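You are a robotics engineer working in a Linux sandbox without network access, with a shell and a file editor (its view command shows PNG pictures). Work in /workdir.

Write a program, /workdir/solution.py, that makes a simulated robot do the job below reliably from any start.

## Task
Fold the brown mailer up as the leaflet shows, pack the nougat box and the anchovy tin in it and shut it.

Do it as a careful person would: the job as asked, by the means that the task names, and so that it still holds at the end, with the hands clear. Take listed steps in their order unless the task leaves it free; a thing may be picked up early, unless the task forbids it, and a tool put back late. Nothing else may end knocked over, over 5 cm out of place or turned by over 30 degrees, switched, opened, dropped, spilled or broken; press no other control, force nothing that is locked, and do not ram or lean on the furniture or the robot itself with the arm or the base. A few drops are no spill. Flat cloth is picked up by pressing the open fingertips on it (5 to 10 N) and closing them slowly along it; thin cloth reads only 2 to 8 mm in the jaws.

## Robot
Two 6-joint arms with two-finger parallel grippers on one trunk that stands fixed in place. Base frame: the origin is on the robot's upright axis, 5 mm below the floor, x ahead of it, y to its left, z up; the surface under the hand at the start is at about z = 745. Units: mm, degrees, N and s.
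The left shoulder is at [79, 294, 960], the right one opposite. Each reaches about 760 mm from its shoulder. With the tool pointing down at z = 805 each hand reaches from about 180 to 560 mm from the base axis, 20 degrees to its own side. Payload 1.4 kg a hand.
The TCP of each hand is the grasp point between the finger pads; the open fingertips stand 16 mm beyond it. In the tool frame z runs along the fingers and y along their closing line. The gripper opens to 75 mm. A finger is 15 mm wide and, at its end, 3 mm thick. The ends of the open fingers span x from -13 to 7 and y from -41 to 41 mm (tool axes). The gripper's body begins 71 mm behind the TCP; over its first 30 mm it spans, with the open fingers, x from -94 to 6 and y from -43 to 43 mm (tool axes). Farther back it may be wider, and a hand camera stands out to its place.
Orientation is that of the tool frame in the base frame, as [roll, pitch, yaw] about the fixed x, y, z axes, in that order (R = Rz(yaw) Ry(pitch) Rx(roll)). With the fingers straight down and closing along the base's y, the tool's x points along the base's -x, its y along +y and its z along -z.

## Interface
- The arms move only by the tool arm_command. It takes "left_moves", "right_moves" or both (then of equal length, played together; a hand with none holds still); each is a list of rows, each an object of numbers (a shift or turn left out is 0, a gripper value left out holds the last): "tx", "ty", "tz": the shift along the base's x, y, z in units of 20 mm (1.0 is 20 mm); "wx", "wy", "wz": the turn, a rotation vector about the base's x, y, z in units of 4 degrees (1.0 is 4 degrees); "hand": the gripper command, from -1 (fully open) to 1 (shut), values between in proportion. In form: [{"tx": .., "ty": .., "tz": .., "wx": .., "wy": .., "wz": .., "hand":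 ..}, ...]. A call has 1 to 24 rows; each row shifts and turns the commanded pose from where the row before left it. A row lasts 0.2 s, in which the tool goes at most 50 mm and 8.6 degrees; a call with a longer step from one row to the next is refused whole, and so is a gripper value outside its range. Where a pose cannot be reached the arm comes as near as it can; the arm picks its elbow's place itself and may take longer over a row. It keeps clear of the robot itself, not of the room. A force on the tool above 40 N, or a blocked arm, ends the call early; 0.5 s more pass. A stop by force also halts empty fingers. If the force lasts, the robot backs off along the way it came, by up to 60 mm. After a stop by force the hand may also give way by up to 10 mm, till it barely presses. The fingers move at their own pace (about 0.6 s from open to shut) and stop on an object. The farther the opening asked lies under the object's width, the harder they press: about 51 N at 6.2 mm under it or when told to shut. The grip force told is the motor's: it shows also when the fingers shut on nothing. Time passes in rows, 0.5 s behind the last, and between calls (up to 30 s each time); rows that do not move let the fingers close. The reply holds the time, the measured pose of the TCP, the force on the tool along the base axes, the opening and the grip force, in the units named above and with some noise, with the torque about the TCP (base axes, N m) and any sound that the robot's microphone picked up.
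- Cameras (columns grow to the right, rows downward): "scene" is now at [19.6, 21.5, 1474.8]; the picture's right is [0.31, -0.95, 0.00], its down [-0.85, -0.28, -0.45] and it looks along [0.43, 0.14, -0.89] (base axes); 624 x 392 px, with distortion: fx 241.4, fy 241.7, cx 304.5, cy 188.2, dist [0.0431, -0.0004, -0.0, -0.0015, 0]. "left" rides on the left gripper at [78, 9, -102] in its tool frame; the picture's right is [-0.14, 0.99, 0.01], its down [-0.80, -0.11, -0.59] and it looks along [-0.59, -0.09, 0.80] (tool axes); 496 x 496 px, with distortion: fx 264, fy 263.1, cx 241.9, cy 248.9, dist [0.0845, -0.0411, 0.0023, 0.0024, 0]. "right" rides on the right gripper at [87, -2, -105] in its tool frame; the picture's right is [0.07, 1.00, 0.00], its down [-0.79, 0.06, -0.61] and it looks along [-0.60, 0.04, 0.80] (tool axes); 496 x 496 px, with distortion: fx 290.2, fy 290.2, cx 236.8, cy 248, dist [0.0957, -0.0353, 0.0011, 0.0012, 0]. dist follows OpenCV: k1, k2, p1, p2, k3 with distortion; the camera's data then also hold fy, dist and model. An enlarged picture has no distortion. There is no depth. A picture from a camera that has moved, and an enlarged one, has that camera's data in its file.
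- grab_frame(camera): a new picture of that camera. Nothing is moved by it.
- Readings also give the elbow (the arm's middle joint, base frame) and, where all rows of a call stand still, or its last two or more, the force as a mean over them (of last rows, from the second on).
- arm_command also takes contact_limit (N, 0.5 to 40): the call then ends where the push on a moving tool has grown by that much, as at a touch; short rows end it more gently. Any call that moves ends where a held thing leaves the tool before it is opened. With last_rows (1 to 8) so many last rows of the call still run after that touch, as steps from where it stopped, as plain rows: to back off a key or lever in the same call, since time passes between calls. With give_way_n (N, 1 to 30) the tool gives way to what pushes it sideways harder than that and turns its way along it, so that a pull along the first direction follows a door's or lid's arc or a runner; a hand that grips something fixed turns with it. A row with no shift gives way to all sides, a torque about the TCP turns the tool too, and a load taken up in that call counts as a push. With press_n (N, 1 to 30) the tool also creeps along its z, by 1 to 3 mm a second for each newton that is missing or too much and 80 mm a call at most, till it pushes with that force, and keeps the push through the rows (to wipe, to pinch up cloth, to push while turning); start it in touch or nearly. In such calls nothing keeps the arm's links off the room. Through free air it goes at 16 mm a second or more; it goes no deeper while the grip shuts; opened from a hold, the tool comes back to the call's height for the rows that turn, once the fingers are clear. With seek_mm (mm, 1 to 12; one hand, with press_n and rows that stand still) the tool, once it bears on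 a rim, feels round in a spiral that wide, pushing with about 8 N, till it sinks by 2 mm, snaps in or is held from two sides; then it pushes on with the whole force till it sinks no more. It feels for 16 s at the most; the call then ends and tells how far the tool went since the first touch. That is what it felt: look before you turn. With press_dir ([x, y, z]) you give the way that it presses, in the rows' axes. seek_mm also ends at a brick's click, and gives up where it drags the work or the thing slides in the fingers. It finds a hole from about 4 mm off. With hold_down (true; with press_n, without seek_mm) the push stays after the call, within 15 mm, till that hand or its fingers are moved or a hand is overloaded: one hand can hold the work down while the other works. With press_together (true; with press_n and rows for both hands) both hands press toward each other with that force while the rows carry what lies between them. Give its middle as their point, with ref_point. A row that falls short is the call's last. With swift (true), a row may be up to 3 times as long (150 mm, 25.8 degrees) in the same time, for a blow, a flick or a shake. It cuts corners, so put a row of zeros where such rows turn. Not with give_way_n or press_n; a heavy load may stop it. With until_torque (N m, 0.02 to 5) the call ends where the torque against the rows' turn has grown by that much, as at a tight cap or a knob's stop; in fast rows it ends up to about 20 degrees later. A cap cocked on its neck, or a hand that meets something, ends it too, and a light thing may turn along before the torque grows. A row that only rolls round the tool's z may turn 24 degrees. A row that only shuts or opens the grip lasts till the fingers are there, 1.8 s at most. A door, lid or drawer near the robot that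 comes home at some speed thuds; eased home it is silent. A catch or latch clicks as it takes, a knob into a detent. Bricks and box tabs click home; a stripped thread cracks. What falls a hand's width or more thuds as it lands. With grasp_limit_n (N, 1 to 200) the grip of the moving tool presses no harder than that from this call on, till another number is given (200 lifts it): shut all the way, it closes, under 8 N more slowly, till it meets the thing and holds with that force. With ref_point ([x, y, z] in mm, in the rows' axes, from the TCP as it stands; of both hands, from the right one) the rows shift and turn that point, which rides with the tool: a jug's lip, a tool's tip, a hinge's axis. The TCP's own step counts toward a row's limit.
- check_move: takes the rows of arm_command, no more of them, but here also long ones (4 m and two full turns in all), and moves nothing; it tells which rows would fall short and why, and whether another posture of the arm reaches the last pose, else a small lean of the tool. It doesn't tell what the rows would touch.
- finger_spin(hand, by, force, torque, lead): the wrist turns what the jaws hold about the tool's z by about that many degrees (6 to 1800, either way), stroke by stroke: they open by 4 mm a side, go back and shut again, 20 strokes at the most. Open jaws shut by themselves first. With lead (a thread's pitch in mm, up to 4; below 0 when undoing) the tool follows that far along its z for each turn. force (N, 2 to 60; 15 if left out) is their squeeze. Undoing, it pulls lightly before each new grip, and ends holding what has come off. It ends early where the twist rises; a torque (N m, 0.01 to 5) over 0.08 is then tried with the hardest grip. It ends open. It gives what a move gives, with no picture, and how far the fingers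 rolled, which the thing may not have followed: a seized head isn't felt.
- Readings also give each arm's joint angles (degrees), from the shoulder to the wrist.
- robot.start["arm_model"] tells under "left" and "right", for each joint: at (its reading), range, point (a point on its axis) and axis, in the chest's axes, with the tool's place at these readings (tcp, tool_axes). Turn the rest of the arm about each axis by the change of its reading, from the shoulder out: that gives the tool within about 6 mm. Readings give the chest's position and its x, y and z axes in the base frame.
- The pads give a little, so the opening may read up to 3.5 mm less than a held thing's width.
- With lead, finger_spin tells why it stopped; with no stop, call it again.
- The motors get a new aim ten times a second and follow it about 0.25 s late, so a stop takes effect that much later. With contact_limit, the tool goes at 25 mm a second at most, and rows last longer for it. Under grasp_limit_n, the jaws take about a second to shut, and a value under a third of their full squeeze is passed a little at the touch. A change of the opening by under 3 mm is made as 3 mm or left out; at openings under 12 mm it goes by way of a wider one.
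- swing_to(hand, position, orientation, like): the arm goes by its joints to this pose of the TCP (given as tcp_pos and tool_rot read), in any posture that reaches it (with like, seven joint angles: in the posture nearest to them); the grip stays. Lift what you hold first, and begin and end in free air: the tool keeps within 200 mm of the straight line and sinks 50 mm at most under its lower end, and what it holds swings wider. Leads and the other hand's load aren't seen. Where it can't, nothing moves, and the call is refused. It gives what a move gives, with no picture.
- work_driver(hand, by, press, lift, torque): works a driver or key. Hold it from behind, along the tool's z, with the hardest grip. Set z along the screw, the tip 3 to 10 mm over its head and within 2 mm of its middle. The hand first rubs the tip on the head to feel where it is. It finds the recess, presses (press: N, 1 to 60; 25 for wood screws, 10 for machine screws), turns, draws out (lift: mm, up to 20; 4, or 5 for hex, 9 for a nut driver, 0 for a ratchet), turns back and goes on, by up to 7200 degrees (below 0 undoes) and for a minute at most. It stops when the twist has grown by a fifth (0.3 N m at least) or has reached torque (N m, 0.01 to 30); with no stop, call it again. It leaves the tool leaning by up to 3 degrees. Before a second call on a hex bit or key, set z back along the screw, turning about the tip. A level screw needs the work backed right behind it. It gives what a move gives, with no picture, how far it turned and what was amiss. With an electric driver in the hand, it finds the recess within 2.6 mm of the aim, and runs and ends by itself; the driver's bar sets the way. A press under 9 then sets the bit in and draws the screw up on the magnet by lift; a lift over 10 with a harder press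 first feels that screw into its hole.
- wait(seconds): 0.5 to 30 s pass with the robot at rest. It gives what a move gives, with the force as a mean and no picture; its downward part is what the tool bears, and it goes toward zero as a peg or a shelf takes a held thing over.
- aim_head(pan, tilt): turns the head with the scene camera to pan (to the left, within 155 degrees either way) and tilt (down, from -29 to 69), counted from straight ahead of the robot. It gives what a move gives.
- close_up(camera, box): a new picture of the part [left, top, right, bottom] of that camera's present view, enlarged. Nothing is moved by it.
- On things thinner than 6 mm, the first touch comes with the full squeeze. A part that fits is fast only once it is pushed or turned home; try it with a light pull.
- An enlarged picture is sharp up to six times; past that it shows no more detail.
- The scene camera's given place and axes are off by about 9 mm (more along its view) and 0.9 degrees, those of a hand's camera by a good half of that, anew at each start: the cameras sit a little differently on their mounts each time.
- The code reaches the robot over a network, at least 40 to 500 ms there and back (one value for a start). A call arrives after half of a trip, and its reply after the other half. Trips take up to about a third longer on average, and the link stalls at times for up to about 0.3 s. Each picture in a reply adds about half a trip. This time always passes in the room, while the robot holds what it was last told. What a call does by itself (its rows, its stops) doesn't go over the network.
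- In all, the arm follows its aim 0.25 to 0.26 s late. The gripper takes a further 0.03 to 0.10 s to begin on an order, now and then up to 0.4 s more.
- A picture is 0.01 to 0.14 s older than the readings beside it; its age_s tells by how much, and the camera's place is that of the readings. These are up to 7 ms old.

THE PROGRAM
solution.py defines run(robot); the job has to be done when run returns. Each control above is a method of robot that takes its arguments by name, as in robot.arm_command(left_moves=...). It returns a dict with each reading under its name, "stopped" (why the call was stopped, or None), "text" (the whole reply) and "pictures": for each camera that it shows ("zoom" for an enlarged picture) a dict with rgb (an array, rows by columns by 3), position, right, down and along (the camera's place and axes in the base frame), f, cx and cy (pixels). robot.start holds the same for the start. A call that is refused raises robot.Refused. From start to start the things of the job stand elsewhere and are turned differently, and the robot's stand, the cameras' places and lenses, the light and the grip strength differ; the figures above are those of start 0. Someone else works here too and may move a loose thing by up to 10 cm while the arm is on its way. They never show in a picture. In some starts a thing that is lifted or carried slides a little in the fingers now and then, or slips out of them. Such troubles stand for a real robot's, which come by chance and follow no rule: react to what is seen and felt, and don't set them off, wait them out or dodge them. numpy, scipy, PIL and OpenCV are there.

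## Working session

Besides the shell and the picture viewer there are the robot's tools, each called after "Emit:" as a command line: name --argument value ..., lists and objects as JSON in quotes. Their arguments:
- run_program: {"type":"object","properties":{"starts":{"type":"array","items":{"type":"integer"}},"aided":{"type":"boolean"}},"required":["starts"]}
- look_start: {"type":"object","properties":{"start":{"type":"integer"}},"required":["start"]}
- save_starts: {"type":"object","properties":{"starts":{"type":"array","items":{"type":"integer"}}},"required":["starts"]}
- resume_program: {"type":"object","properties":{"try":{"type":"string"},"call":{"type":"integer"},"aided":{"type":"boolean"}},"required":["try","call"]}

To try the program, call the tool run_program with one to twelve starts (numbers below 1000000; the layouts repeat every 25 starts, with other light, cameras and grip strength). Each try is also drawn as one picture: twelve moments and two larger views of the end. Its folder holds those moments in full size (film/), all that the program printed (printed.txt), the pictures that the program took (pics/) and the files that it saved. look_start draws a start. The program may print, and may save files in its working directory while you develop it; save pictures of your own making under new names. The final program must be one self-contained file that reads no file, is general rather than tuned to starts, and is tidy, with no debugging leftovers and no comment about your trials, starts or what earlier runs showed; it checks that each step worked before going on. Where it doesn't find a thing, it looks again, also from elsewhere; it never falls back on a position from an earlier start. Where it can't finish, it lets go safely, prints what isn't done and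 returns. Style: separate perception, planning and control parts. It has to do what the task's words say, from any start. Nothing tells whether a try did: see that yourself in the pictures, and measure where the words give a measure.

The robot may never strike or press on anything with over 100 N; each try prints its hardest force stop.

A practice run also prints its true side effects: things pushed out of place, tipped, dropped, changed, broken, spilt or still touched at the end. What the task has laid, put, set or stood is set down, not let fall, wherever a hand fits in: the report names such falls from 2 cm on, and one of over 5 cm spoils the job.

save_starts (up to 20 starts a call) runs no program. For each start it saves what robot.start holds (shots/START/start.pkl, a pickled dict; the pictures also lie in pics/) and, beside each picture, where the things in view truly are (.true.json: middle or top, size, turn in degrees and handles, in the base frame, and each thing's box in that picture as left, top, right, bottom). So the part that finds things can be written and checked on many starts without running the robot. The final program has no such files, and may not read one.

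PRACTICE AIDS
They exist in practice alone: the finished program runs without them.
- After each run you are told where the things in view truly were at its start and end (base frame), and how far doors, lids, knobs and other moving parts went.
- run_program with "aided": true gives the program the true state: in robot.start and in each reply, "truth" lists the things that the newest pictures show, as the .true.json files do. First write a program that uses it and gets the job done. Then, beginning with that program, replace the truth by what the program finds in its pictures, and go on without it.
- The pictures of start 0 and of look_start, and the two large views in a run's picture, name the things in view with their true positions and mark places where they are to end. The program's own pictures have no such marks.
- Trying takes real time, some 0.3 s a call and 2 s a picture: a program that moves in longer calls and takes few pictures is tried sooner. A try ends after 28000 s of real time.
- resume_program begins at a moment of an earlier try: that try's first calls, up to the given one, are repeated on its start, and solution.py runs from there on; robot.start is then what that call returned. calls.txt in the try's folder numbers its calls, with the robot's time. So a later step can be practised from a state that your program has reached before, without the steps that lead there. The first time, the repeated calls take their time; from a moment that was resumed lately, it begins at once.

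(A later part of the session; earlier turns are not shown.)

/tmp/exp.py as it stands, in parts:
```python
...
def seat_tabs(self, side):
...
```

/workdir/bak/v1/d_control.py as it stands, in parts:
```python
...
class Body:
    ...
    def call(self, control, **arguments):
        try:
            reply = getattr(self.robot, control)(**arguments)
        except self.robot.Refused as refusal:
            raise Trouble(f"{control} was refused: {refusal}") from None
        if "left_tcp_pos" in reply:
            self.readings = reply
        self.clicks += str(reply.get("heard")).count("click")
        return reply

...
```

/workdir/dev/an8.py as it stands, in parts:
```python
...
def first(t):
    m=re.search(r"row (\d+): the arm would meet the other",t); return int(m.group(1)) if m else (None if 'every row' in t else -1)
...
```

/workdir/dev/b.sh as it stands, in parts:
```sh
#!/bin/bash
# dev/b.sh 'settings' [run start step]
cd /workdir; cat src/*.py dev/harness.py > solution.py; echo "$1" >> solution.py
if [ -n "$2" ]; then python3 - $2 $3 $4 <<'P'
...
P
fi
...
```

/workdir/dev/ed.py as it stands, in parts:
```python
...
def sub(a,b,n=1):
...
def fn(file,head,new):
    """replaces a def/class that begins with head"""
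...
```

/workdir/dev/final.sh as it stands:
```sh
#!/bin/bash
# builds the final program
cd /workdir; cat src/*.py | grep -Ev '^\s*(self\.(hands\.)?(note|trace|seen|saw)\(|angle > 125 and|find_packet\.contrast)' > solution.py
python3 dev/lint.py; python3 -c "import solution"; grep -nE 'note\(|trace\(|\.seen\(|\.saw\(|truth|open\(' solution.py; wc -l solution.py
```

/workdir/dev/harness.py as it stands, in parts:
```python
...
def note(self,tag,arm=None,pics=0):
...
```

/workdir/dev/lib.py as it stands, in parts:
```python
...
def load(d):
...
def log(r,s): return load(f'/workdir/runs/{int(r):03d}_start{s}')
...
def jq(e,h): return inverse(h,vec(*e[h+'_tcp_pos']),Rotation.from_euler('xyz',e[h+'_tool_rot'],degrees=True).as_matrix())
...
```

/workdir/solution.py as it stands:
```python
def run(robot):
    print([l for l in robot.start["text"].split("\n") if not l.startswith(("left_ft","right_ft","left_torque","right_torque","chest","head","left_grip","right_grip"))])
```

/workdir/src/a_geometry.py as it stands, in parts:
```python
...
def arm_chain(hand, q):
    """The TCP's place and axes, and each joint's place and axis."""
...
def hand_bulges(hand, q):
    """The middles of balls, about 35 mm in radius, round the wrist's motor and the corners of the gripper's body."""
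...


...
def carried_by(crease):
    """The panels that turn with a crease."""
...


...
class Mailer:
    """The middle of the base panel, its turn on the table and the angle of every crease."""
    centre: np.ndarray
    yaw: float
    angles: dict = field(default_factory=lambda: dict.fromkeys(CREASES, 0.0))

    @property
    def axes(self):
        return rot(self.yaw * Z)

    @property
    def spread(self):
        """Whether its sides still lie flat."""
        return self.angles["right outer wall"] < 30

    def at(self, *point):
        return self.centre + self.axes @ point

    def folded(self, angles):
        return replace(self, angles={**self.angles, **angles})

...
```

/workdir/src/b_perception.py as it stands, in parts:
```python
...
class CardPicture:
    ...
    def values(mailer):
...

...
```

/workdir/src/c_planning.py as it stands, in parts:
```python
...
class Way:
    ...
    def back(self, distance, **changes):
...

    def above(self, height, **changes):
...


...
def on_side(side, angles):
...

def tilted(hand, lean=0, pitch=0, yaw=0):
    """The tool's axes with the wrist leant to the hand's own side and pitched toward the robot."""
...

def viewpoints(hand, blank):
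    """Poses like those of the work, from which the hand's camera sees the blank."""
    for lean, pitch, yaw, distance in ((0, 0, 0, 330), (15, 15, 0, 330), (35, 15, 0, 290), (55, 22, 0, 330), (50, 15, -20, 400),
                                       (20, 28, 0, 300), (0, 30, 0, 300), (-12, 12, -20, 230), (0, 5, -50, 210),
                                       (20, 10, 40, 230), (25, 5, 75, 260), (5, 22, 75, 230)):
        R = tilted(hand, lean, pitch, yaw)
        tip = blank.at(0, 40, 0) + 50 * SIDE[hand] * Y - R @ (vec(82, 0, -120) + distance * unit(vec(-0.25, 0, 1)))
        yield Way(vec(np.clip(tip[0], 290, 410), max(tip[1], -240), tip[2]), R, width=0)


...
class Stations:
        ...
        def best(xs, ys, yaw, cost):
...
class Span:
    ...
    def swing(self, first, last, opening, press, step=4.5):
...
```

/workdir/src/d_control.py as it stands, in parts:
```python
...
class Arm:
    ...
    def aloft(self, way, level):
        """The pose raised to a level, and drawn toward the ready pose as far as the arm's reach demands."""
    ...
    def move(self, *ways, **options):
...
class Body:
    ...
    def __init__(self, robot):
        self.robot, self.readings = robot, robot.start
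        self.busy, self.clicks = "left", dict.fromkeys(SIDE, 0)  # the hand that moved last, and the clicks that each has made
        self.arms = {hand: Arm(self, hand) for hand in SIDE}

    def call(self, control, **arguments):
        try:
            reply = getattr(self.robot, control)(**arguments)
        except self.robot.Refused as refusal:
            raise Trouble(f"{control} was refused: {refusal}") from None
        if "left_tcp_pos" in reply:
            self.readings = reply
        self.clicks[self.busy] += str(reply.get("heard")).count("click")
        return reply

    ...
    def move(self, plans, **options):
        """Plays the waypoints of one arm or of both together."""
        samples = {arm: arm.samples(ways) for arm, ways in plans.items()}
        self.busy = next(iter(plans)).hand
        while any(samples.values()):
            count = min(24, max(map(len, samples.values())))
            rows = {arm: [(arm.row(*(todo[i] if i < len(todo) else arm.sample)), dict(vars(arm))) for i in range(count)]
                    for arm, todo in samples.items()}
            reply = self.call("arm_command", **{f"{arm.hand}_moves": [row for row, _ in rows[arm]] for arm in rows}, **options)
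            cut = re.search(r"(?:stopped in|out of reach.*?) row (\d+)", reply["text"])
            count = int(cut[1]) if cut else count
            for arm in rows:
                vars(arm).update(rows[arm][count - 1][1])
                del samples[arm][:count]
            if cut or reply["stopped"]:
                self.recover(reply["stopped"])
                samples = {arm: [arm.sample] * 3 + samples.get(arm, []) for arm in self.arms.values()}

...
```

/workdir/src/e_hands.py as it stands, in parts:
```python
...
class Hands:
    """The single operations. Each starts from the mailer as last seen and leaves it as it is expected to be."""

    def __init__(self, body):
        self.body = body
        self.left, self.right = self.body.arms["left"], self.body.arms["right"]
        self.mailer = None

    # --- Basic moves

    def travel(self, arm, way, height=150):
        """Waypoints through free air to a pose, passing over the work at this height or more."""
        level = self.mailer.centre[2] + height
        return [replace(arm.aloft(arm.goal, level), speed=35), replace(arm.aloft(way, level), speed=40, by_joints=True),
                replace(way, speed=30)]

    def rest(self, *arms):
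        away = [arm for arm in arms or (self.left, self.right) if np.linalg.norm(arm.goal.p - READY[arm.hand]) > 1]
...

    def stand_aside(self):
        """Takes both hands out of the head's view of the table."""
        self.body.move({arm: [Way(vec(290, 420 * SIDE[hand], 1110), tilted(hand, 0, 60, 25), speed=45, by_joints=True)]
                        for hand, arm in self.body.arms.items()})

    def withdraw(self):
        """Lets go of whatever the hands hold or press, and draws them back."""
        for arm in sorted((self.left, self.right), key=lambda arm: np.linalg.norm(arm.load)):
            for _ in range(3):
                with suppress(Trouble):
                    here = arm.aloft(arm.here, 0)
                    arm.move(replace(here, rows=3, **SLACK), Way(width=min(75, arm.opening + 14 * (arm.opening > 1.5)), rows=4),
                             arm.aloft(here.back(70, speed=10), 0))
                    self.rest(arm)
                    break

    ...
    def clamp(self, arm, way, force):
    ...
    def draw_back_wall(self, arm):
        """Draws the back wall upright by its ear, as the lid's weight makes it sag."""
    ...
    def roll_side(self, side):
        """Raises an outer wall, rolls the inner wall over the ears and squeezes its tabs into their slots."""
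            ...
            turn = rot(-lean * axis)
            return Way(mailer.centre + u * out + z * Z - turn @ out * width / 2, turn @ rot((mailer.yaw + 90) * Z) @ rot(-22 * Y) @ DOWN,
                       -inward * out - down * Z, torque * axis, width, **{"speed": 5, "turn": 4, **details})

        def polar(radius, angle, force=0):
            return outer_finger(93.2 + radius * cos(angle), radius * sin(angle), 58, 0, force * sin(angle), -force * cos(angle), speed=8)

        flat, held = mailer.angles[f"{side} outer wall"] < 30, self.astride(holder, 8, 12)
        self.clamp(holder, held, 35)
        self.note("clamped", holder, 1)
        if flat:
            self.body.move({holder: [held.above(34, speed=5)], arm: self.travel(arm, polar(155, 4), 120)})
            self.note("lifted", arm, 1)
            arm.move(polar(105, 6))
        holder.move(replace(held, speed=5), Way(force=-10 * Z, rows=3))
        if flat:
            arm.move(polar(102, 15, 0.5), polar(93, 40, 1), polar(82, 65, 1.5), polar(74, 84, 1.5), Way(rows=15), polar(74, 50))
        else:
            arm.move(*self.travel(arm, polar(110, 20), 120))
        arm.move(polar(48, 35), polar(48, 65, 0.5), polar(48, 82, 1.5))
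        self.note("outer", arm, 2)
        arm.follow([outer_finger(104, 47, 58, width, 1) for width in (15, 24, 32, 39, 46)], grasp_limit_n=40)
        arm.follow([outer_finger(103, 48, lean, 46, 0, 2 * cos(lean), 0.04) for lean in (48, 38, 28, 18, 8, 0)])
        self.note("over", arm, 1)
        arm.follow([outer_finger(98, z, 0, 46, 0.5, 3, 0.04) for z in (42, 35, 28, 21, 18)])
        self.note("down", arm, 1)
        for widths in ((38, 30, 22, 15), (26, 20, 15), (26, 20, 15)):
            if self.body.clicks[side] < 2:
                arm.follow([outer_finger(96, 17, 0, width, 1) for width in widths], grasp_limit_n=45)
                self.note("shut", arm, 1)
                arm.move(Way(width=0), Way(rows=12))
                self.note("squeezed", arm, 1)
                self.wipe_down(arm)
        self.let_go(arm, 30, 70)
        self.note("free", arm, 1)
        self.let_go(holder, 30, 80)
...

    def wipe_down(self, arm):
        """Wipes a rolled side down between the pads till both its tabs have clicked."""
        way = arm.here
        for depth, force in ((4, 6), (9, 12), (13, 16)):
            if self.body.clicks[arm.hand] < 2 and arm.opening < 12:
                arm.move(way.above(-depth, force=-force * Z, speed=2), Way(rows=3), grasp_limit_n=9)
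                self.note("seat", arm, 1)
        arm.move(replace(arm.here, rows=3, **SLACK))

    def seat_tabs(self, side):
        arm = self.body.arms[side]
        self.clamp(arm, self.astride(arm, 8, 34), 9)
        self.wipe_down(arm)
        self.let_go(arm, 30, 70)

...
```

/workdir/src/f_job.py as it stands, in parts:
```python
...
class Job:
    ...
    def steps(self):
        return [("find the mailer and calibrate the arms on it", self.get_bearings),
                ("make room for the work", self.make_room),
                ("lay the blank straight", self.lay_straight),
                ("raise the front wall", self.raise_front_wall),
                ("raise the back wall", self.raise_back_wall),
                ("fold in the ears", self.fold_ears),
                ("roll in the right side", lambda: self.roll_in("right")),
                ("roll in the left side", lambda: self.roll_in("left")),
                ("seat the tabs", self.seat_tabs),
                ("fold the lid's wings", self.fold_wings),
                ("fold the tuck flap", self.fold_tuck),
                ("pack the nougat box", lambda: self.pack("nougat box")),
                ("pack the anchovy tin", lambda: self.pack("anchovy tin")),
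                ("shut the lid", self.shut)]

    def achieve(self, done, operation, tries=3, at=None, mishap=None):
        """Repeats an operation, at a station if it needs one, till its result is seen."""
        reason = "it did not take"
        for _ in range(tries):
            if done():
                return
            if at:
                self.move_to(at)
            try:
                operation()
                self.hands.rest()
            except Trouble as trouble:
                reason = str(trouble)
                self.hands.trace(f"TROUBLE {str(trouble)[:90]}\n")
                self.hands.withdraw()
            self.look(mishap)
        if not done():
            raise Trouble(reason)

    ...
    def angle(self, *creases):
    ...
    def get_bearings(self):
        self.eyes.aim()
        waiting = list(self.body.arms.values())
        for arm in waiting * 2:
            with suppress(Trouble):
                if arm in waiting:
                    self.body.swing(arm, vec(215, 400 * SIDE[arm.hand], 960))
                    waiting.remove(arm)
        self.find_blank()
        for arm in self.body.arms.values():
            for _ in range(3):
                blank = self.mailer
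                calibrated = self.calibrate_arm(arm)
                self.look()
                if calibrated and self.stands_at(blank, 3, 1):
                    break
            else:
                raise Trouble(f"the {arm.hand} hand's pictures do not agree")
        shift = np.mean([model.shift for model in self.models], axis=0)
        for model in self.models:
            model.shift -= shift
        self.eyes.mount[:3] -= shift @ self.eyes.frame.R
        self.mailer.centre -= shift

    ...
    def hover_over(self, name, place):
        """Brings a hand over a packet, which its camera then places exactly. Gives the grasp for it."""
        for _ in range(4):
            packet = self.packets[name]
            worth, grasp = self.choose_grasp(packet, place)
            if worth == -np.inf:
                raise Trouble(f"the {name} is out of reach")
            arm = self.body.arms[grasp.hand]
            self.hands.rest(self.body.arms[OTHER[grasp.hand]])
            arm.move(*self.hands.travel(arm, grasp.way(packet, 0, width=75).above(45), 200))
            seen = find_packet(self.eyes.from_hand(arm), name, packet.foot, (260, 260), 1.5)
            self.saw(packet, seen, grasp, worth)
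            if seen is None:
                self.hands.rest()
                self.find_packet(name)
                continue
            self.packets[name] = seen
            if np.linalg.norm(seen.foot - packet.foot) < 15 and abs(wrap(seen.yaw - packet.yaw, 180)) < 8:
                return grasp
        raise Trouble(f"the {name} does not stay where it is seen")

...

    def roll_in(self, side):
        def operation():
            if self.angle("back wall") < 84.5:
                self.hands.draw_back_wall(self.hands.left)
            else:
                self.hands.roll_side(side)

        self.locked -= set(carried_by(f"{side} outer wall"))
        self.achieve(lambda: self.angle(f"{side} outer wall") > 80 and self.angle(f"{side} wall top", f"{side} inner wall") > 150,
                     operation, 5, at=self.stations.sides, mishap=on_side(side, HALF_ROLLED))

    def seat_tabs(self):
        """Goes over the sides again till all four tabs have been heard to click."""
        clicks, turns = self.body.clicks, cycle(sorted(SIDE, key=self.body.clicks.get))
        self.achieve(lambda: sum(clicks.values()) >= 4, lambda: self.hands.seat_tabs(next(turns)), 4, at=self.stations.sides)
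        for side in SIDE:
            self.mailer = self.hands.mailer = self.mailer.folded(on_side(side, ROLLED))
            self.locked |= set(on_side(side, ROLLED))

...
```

Emit:
resume_program --try "071_start1206" --call 119

```text
start 1206: the program ran to its end; ended at 212 s after 0 calls; force stops 0; side effects: none; picture: runs/074_start1206/film.png
truly, at the start (base frame, mm): brown mailer middle [292.0, 138.0, 743.0], turned -70.0 degrees; nougat box middle [241.0, 533.0, 750.0], turned -19.0 degrees; brown mailer inside top [295.0, 139.0, 744.0], turned -70.0 degrees; anchovy tin middle [387.0, -98.0, 750.0], turned 12.0 degrees; brown mailer right front ear middle [251.0, 3.0, 743.0], turned to -0.0 degrees (shut 90.0, open 0.0); brown mailer right outer wall middle [333.0, 21.0, 743.0], turned to -0.0 degrees (shut 90.0, open 0.0); brown mailer left back ear middle [332.0, 273.0, 743.0], turned to 0.0 degrees (shut 90.0, open 0.0); brown mailer front wall middle [212.0, 109.0, 743.0], turned to 0.0 degrees (shut 90.0, open 0.0); brown mailer left inner wall middle [228.0, 318.0, 743.0], turned to 0.0 degrees (shut 90.0, open 0.0); brown mailer left wall top middle [239.0, 286.0, 743.0], turned to 0.0 degrees (shut 90.0, open 0.0); brown mailer right wall top middle [344.0, -11.0, 743.0], turned to 0.0 degrees (shut 90.0, open 0.0); brown mailer left outer wall middle [250.0, 254.0, 743.0], turned to -0.0 degrees (shut 90.0, open 0.0); brown mailer left lid wing middle [415.0, 292.0, 743.0], turned to 0.0 degrees (shut 90.0, open 0.0); brown mailer right inner wall middle [356.0, -42.0, 743.0], turned to 0.0 degrees (shut 90.0, open 0.0); brown mailer right back ear middle [408.0, 58.0, 743.0], turned to -0.0 degrees (shut 90.0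, open 0.0); brown mailer back wall middle [371.0, 166.0, 743.0], turned to -0.0 degrees (shut 90.0, open 0.0)
truly, at the end (base frame, mm): brown mailer middle [292.0, 138.0, 743.0], turned -70.0 degrees; nougat box middle [236.0, 601.0, 750.0], turned 0.0 degrees; brown mailer inside top [295.0, 139.0, 744.0], turned -70.0 degrees; anchovy tin middle [387.0, -98.0, 750.0], turned 12.0 degrees; brown mailer right inner wall middle [356.0, -42.0, 743.0], turned to 0.0 degrees (shut 90.0, open 0.0); brown mailer right wall top middle [344.0, -11.0, 743.0], turned to 0.0 degrees (shut 90.0, open 0.0); brown mailer right outer wall middle [333.0, 21.0, 743.0], turned to -0.0 degrees (shut 90.0, open 0.0); brown mailer right front ear middle [251.0, 3.0, 743.0], turned to -0.0 degrees (shut 90.0, open 0.0); brown mailer right back ear middle [408.0, 58.0, 743.0], turned to -0.0 degrees (shut 90.0, open 0.0); brown mailer right lid wing middle [485.0, 95.0, 743.0], turned to 0.0 degrees (shut 90.0, open 0.0); mailer leaflet middle [659.0, -139.0, 874.0], turned -91.0 degrees; brown mailer front wall middle [212.0, 109.0, 743.0], turned to 0.0 degrees (shut 90.0, open 0.0); brown mailer back wall middle [371.0, 166.0, 743.0], turned to -0.0 degrees (shut 90.0, open 0.0); brown mailer lid middle [450.0, 194.0, 743.0], turned to -0.0 degrees (shut 90.0, open 0.0); brown mailer tuck flap middle [524.0, 220.0, 743.0], turned to -0.0 degrees (shut 90.0, open 0.0); brown mailer left front ear middle [175.0, 217.0, 743.0], turned to -0.0 degrees (shut 90.0, open 0.0)
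truly, parts that move: brown mailer right front ear turns from 90 (shut) to 0 (open) degrees: -0 at the start, -0 to -0 on the way, -0 at the end; brown mailer right outer wall turns from 90 (shut) to 0 (open) degrees: -0 at the start, -0 to -0 on the way, -0 at the end; brown mailer left back ear turns from 90 (shut) to 0 (open) degrees: 0 at the start, 0 to 0 on the way, 0 at the end; brown mailer front wall turns from 90 (shut) to 0 (open) degrees: 0 at the start, 0 to 0 on the way, 0 at the end; brown mailer left inner wall turns from 90 (shut) to 0 (open) degrees: 0 at the start, 0 to 0 on the way, 0 at the end; brown mailer left wall top turns from 90 (shut) to 0 (open) degrees: 0 at the start, 0 to 0 on the way, 0 at the end; brown mailer right wall top turns from 90 (shut) to 0 (open) degrees: 0 at the start, 0 to 0 on the way, 0 at the end; brown mailer left outer wall turns from 90 (shut) to 0 (open) degrees: -0 at the start, -0 to -0 on the way, -0 at the end
['time_s: 212.2', 'left_tcp_pos: [369.4, -103.0, 871.1]', 'left_tool_rot: [-179.2, 26.7, -170.2]', 'left_joint angles: [56.0, 50.2, 0.0, 57.6, 59.9, 113.8, 63.0]', 'left_elbow: [184.0, 114.9, 1129.1]', 'left hand out of reach, approached as far as the arm can: row 1 (row 1: the arm would meet the other arm; short by 36.0 mm and 2.0 degrees)', 'right_tcp_pos: [292.0, -244.7, 964.8]', 'right_tool_rot: [-177.9, -0.6, 179.9]', 'right_joint angles: [12.5, 3.1, 0.0, 105.0, 72.9, 92.0, 12.6]', 'right_elbow: [92.9, -293.0, 1224.1]', "left joints allow a turn about the tool's z of: [0.0, -50.0]"]
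```

```bash
cd /workdir && python3 - <<'E'
exec(open('/workdir/dev/ed.py').read())
sub('''        self.busy, self.clicks = "left", dict.fromkeys(SIDE, 0)  # the hand that moved last, and the clicks that each has made
''','''        self.clicks = 0  # heard since the count was last cleared
''')
sub('self.clicks[self.busy] += ','self.clicks += ')
sub('''        self.busy = next(iter(plans)).hand
''','')
sub('if self.body.clicks[side] < 2:','if not self.tabs_home:')
sub('''        self.clamp(holder, held, 35)
''','''        self.clamp(holder, held, 35)
        self.body.clicks = 0
''')
sub('''    # --- Basic moves
''','''    @property
    def tabs_home(self):
        """Whether both tabs of the side that was rolled last have clicked into their slots."""
        return self.body.clicks >= 2

    # --- Basic moves
''')
fn('e','def wipe_down','''
    def wipe_down(self, arm):
        """Wipes a rolled side down between the pads, with a light grip, till both its tabs have clicked."""
        way = arm.here
        arm.move(Way(rows=4), grasp_limit_n=9)
        if arm.squeeze > 20 and not self.tabs_home:
            arm.move(Way(width=arm.opening + 5), Way(rows=5), Way(width=0), Way(rows=9), grasp_limit_n=9)
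            self.note(f"regrip {arm.squeeze}", arm, 1)
        for depth, force in ((4, 6), (9, 12), (13, 16)):
            if not self.tabs_home and arm.opening < 12:
                arm.move(way.above(-depth, force=-force * Z, speed=2), Way(rows=3))
                self.note("seat", arm, 1)
        arm.move(replace(arm.here, rows=3, **SLACK))
''')
sub('''    @property
    def felt(self):''','''    @property
    def squeeze(self):
        return self.body.readings[f"{self.hand}_grip_force"]

    @property
    def felt(self):''')
fn('e','def stand_aside','''
    def stand_aside(self, *arms):
        """Takes the hands out of each other's way and out of the head's view of the table."""
        self.body.move({arm: [replace(arm.aloft(arm.goal, READY[arm.hand][2] - 20), speed=35), aside(arm.hand)]
                        for arm in arms or (self.left, self.right)})
''')
sub('''def viewpoints(hand, blank):''','''def aside(hand):
    return Way(vec(290, 420 * SIDE[hand], 1110), tilted(hand, 0, 60, 25), speed=45, by_joints=True)


def viewpoints(hand, blank):''')
fn('e','def withdraw','''
    def in_turn(self, action):
        """Does something with each hand, the less loaded first. One that is held up tries again after the other."""
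        waiting = sorted((self.left, self.right), key=lambda arm: np.linalg.norm(arm.load))
        for arm in waiting * 3:
            with suppress(Trouble):
                if arm in waiting:
                    action(arm)
                    waiting.remove(arm)

    def withdraw(self, arm):
        """Lets go of whatever the hand holds or presses, and draws it back."""
        here = arm.aloft(arm.here, 0)
        arm.move(replace(here, rows=3, **SLACK), Way(width=min(75, arm.opening + 14 * (arm.opening > 1.5)), rows=4),
                 arm.aloft(here.back(70, speed=10), 0))
        self.rest(arm)
        self.stand_aside(arm)
''')
sub('                self.hands.withdraw()\n','                self.hands.in_turn(self.hands.withdraw)\n')
sub('''        waiting = list(self.body.arms.values())
        for arm in waiting * 2:
            with suppress(Trouble):
                if arm in waiting:
                    self.body.swing(arm, vec(215, 400 * SIDE[arm.hand], 960))
                    waiting.remove(arm)
''','''        self.hands.in_turn(lambda arm: self.body.swing(arm, vec(215, 400 * SIDE[arm.hand], 960)))
''')
sub('self.hands.rest(self.body.arms[OTHER[grasp.hand]])','self.hands.stand_aside(self.body.arms[OTHER[grasp.hand]])')
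sub('''                ("seat the tabs", self.seat_tabs),
''','')
fn('f','def roll_in','''
    def roll_in(self, side):
        def stands():
            return self.angle(f"{side} outer wall") > 80

        def operation():
            if stands():
                self.hands.seat_tabs(side)
            elif self.angle("back wall") < 84.5:
                self.hands.draw_back_wall(self.hands.left)
            else:
                self.hands.roll_side(side)

        self.locked -= set(carried_by(f"{side} outer wall"))
        self.achieve(lambda: stands() and self.hands.tabs_home, operation, 7, at=self.stations.sides, mishap=on_side(side, HALF_ROLLED))
        self.mailer = self.hands.mailer = self.mailer.folded(on_side(side, ROLLED))
        self.locked |= set(on_side(side, ROLLED))
''')
fn('f','def seat_tabs','')
E
grep -n "clicks" src/*.py; python3 - <<'E'
exec(open('/workdir/dev/lib.py').read())
import pickle
# closest approach between the two TCPs while one hand is at READY
for d in sorted(glob.glob('runs/069_*')+glob.glob('runs/070_*')):
    L=pickle.load(open(d+'/log.pkl','rb')); best={}
    for i,e in enumerate(L):
        if 'left_tcp_pos' not in e: continue
        B={h:np.vstack([hand_bulges(h,jq(e,h)),[arm_chain(h,jq(e,h))[2][k][0] for k in(3,4)],vec(*e[h+'_tcp_pos'])]) for h in SIDE}
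        g=np.linalg.norm(B['left'][:,None]-B['right'],axis=2).min()
        best[e['step']]=min(best.get(e['step'],1e9),g)
    print(d[5:],{k:int(v) for k,v in best.items()})
E
```

```text
src/d_control.py:114:        self.clicks = 0  # heard since the count was last cleared
src/d_control.py:124:        self.clicks += str(reply.get("heard")).count("click")
src/e_hands.py:19:        return self.body.clicks >= 2
src/e_hands.py:267:        self.body.clicks = 0
069_start75 {0: 308, 1: 515, 2: 274, 3: 57, 4: 50, 5: 73, 6: 91, 7: 94, 8: 513, 9: 102, 10: 78, 11: 198, 12: 275, 13: 73}
069_start77 {0: 269, 1: 379, 2: 234, 3: 38, 4: 29, 5: 55, 6: 78, 7: 76, 8: 314, 9: 101, 10: 78, 11: 184, 12: 264, 13: 49}
069_start83 {0: 332, 1: 525, 2: 274, 3: 46, 4: 45, 5: 68, 6: 96, 7: 96, 8: 520, 9: 107, 10: 92, 11: 206, 12: 276, 13: 69}
069_start84 {0: 243, 1: 493, 2: 225, 3: 43, 4: 41, 5: 66, 6: 77, 7: 82, 8: 514, 9: 104, 10: 74, 11: 263, 12: 182, 13: 62}
069_start85 {0: 246, 1: 330, 2: 247, 3: 51, 4: 39, 5: 53, 6: 88, 7: 93, 8: 510, 9: 100, 10: 78, 11: 199, 12: 267, 13: 61}
069_start86 {0: 392, 1: 500, 2: 234, 3: 54, 4: 52, 5: 71, 6: 100, 7: 100, 8: 524, 9: 95, 10: 86, 11: 278, 12: 185, 13: 72}
069_start89 {0: 374, 1: 519, 2: 229, 3: 50, 4: 53, 5: 75, 6: 96, 7: 93, 8: 517, 9: 109, 10: 90, 11: 286, 12: 194, 13: 72}
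069_start90 {0: 384, 1: 522, 2: 228, 3: 55, 4: 55, 5: 83, 6: 102, 7: 107, 8: 521, 9: 113, 10: 95, 11: 219, 12: 287, 13: 79}
070_start92 {0: 143, 1: 519, 2: 249, 3: 50, 4: 60, 5: 58, 6: 95, 7: 88, 8: 248, 9: 94, 10: 102, 11: 288, 12: 191, 13: 72}
070_start93 {0: 307, 1: 520, 2: 250, 3: 43, 4: 47, 5: 72, 6: 96, 7: 95, 8: 518, 9: 102, 10: 100, 11: 213, 12: 300, 13: 67}
070_start94 {0: 231, 1: 470, 2: 253, 3: 41, 4: 43, 5: 62, 6: 92, 7: 90, 8: 522, 9: 101, 10: 97, 11: 197, 12: 282, 13: 61}
070_start95 {0: 268, 1: 517, 2: 263, 3: 48, 4: 52, 5: 57, 6: 88, 7: 82, 8: 519, 9: 91, 10: 96, 11: 185, 12: 281, 13: 65}
070_start96 {0: 364, 1: 522, 2: 249, 3: 42, 4: 45, 5: 58, 6: 88, 7: 82, 8: 519, 9: 102, 10: 81, 11: 271, 12: 189, 13: 59}
070_start97 {0: 346, 1: 517, 2: 224, 3: 41, 4: 41, 5: 62, 6: 83, 7: 78, 8: 519, 9: 99, 10: 78, 11: 188, 12: 177, 13: 59}
070_start98 {0: 195, 1: 516, 2: 250, 3: 44, 4: 56, 5: 77, 6: 91, 7: 92, 8: 519, 9: 107, 10: 86, 11: 207, 12: 270, 13: 72}
070_start99 {0: 353, 1: 521, 2: 242, 3: 43, 4: 47, 5: 66, 6: 94, 7: 90, 8: 517, 9: 98, 10: 88, 11: 191, 12: 279, 13: 62}
```

```bash
cd /workdir && dev/final.sh && dev/b.sh '' && cp -r src bak/v5
```

```text
unused def run
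unused import cycle
longest line 138 0
1981 solution.py
```

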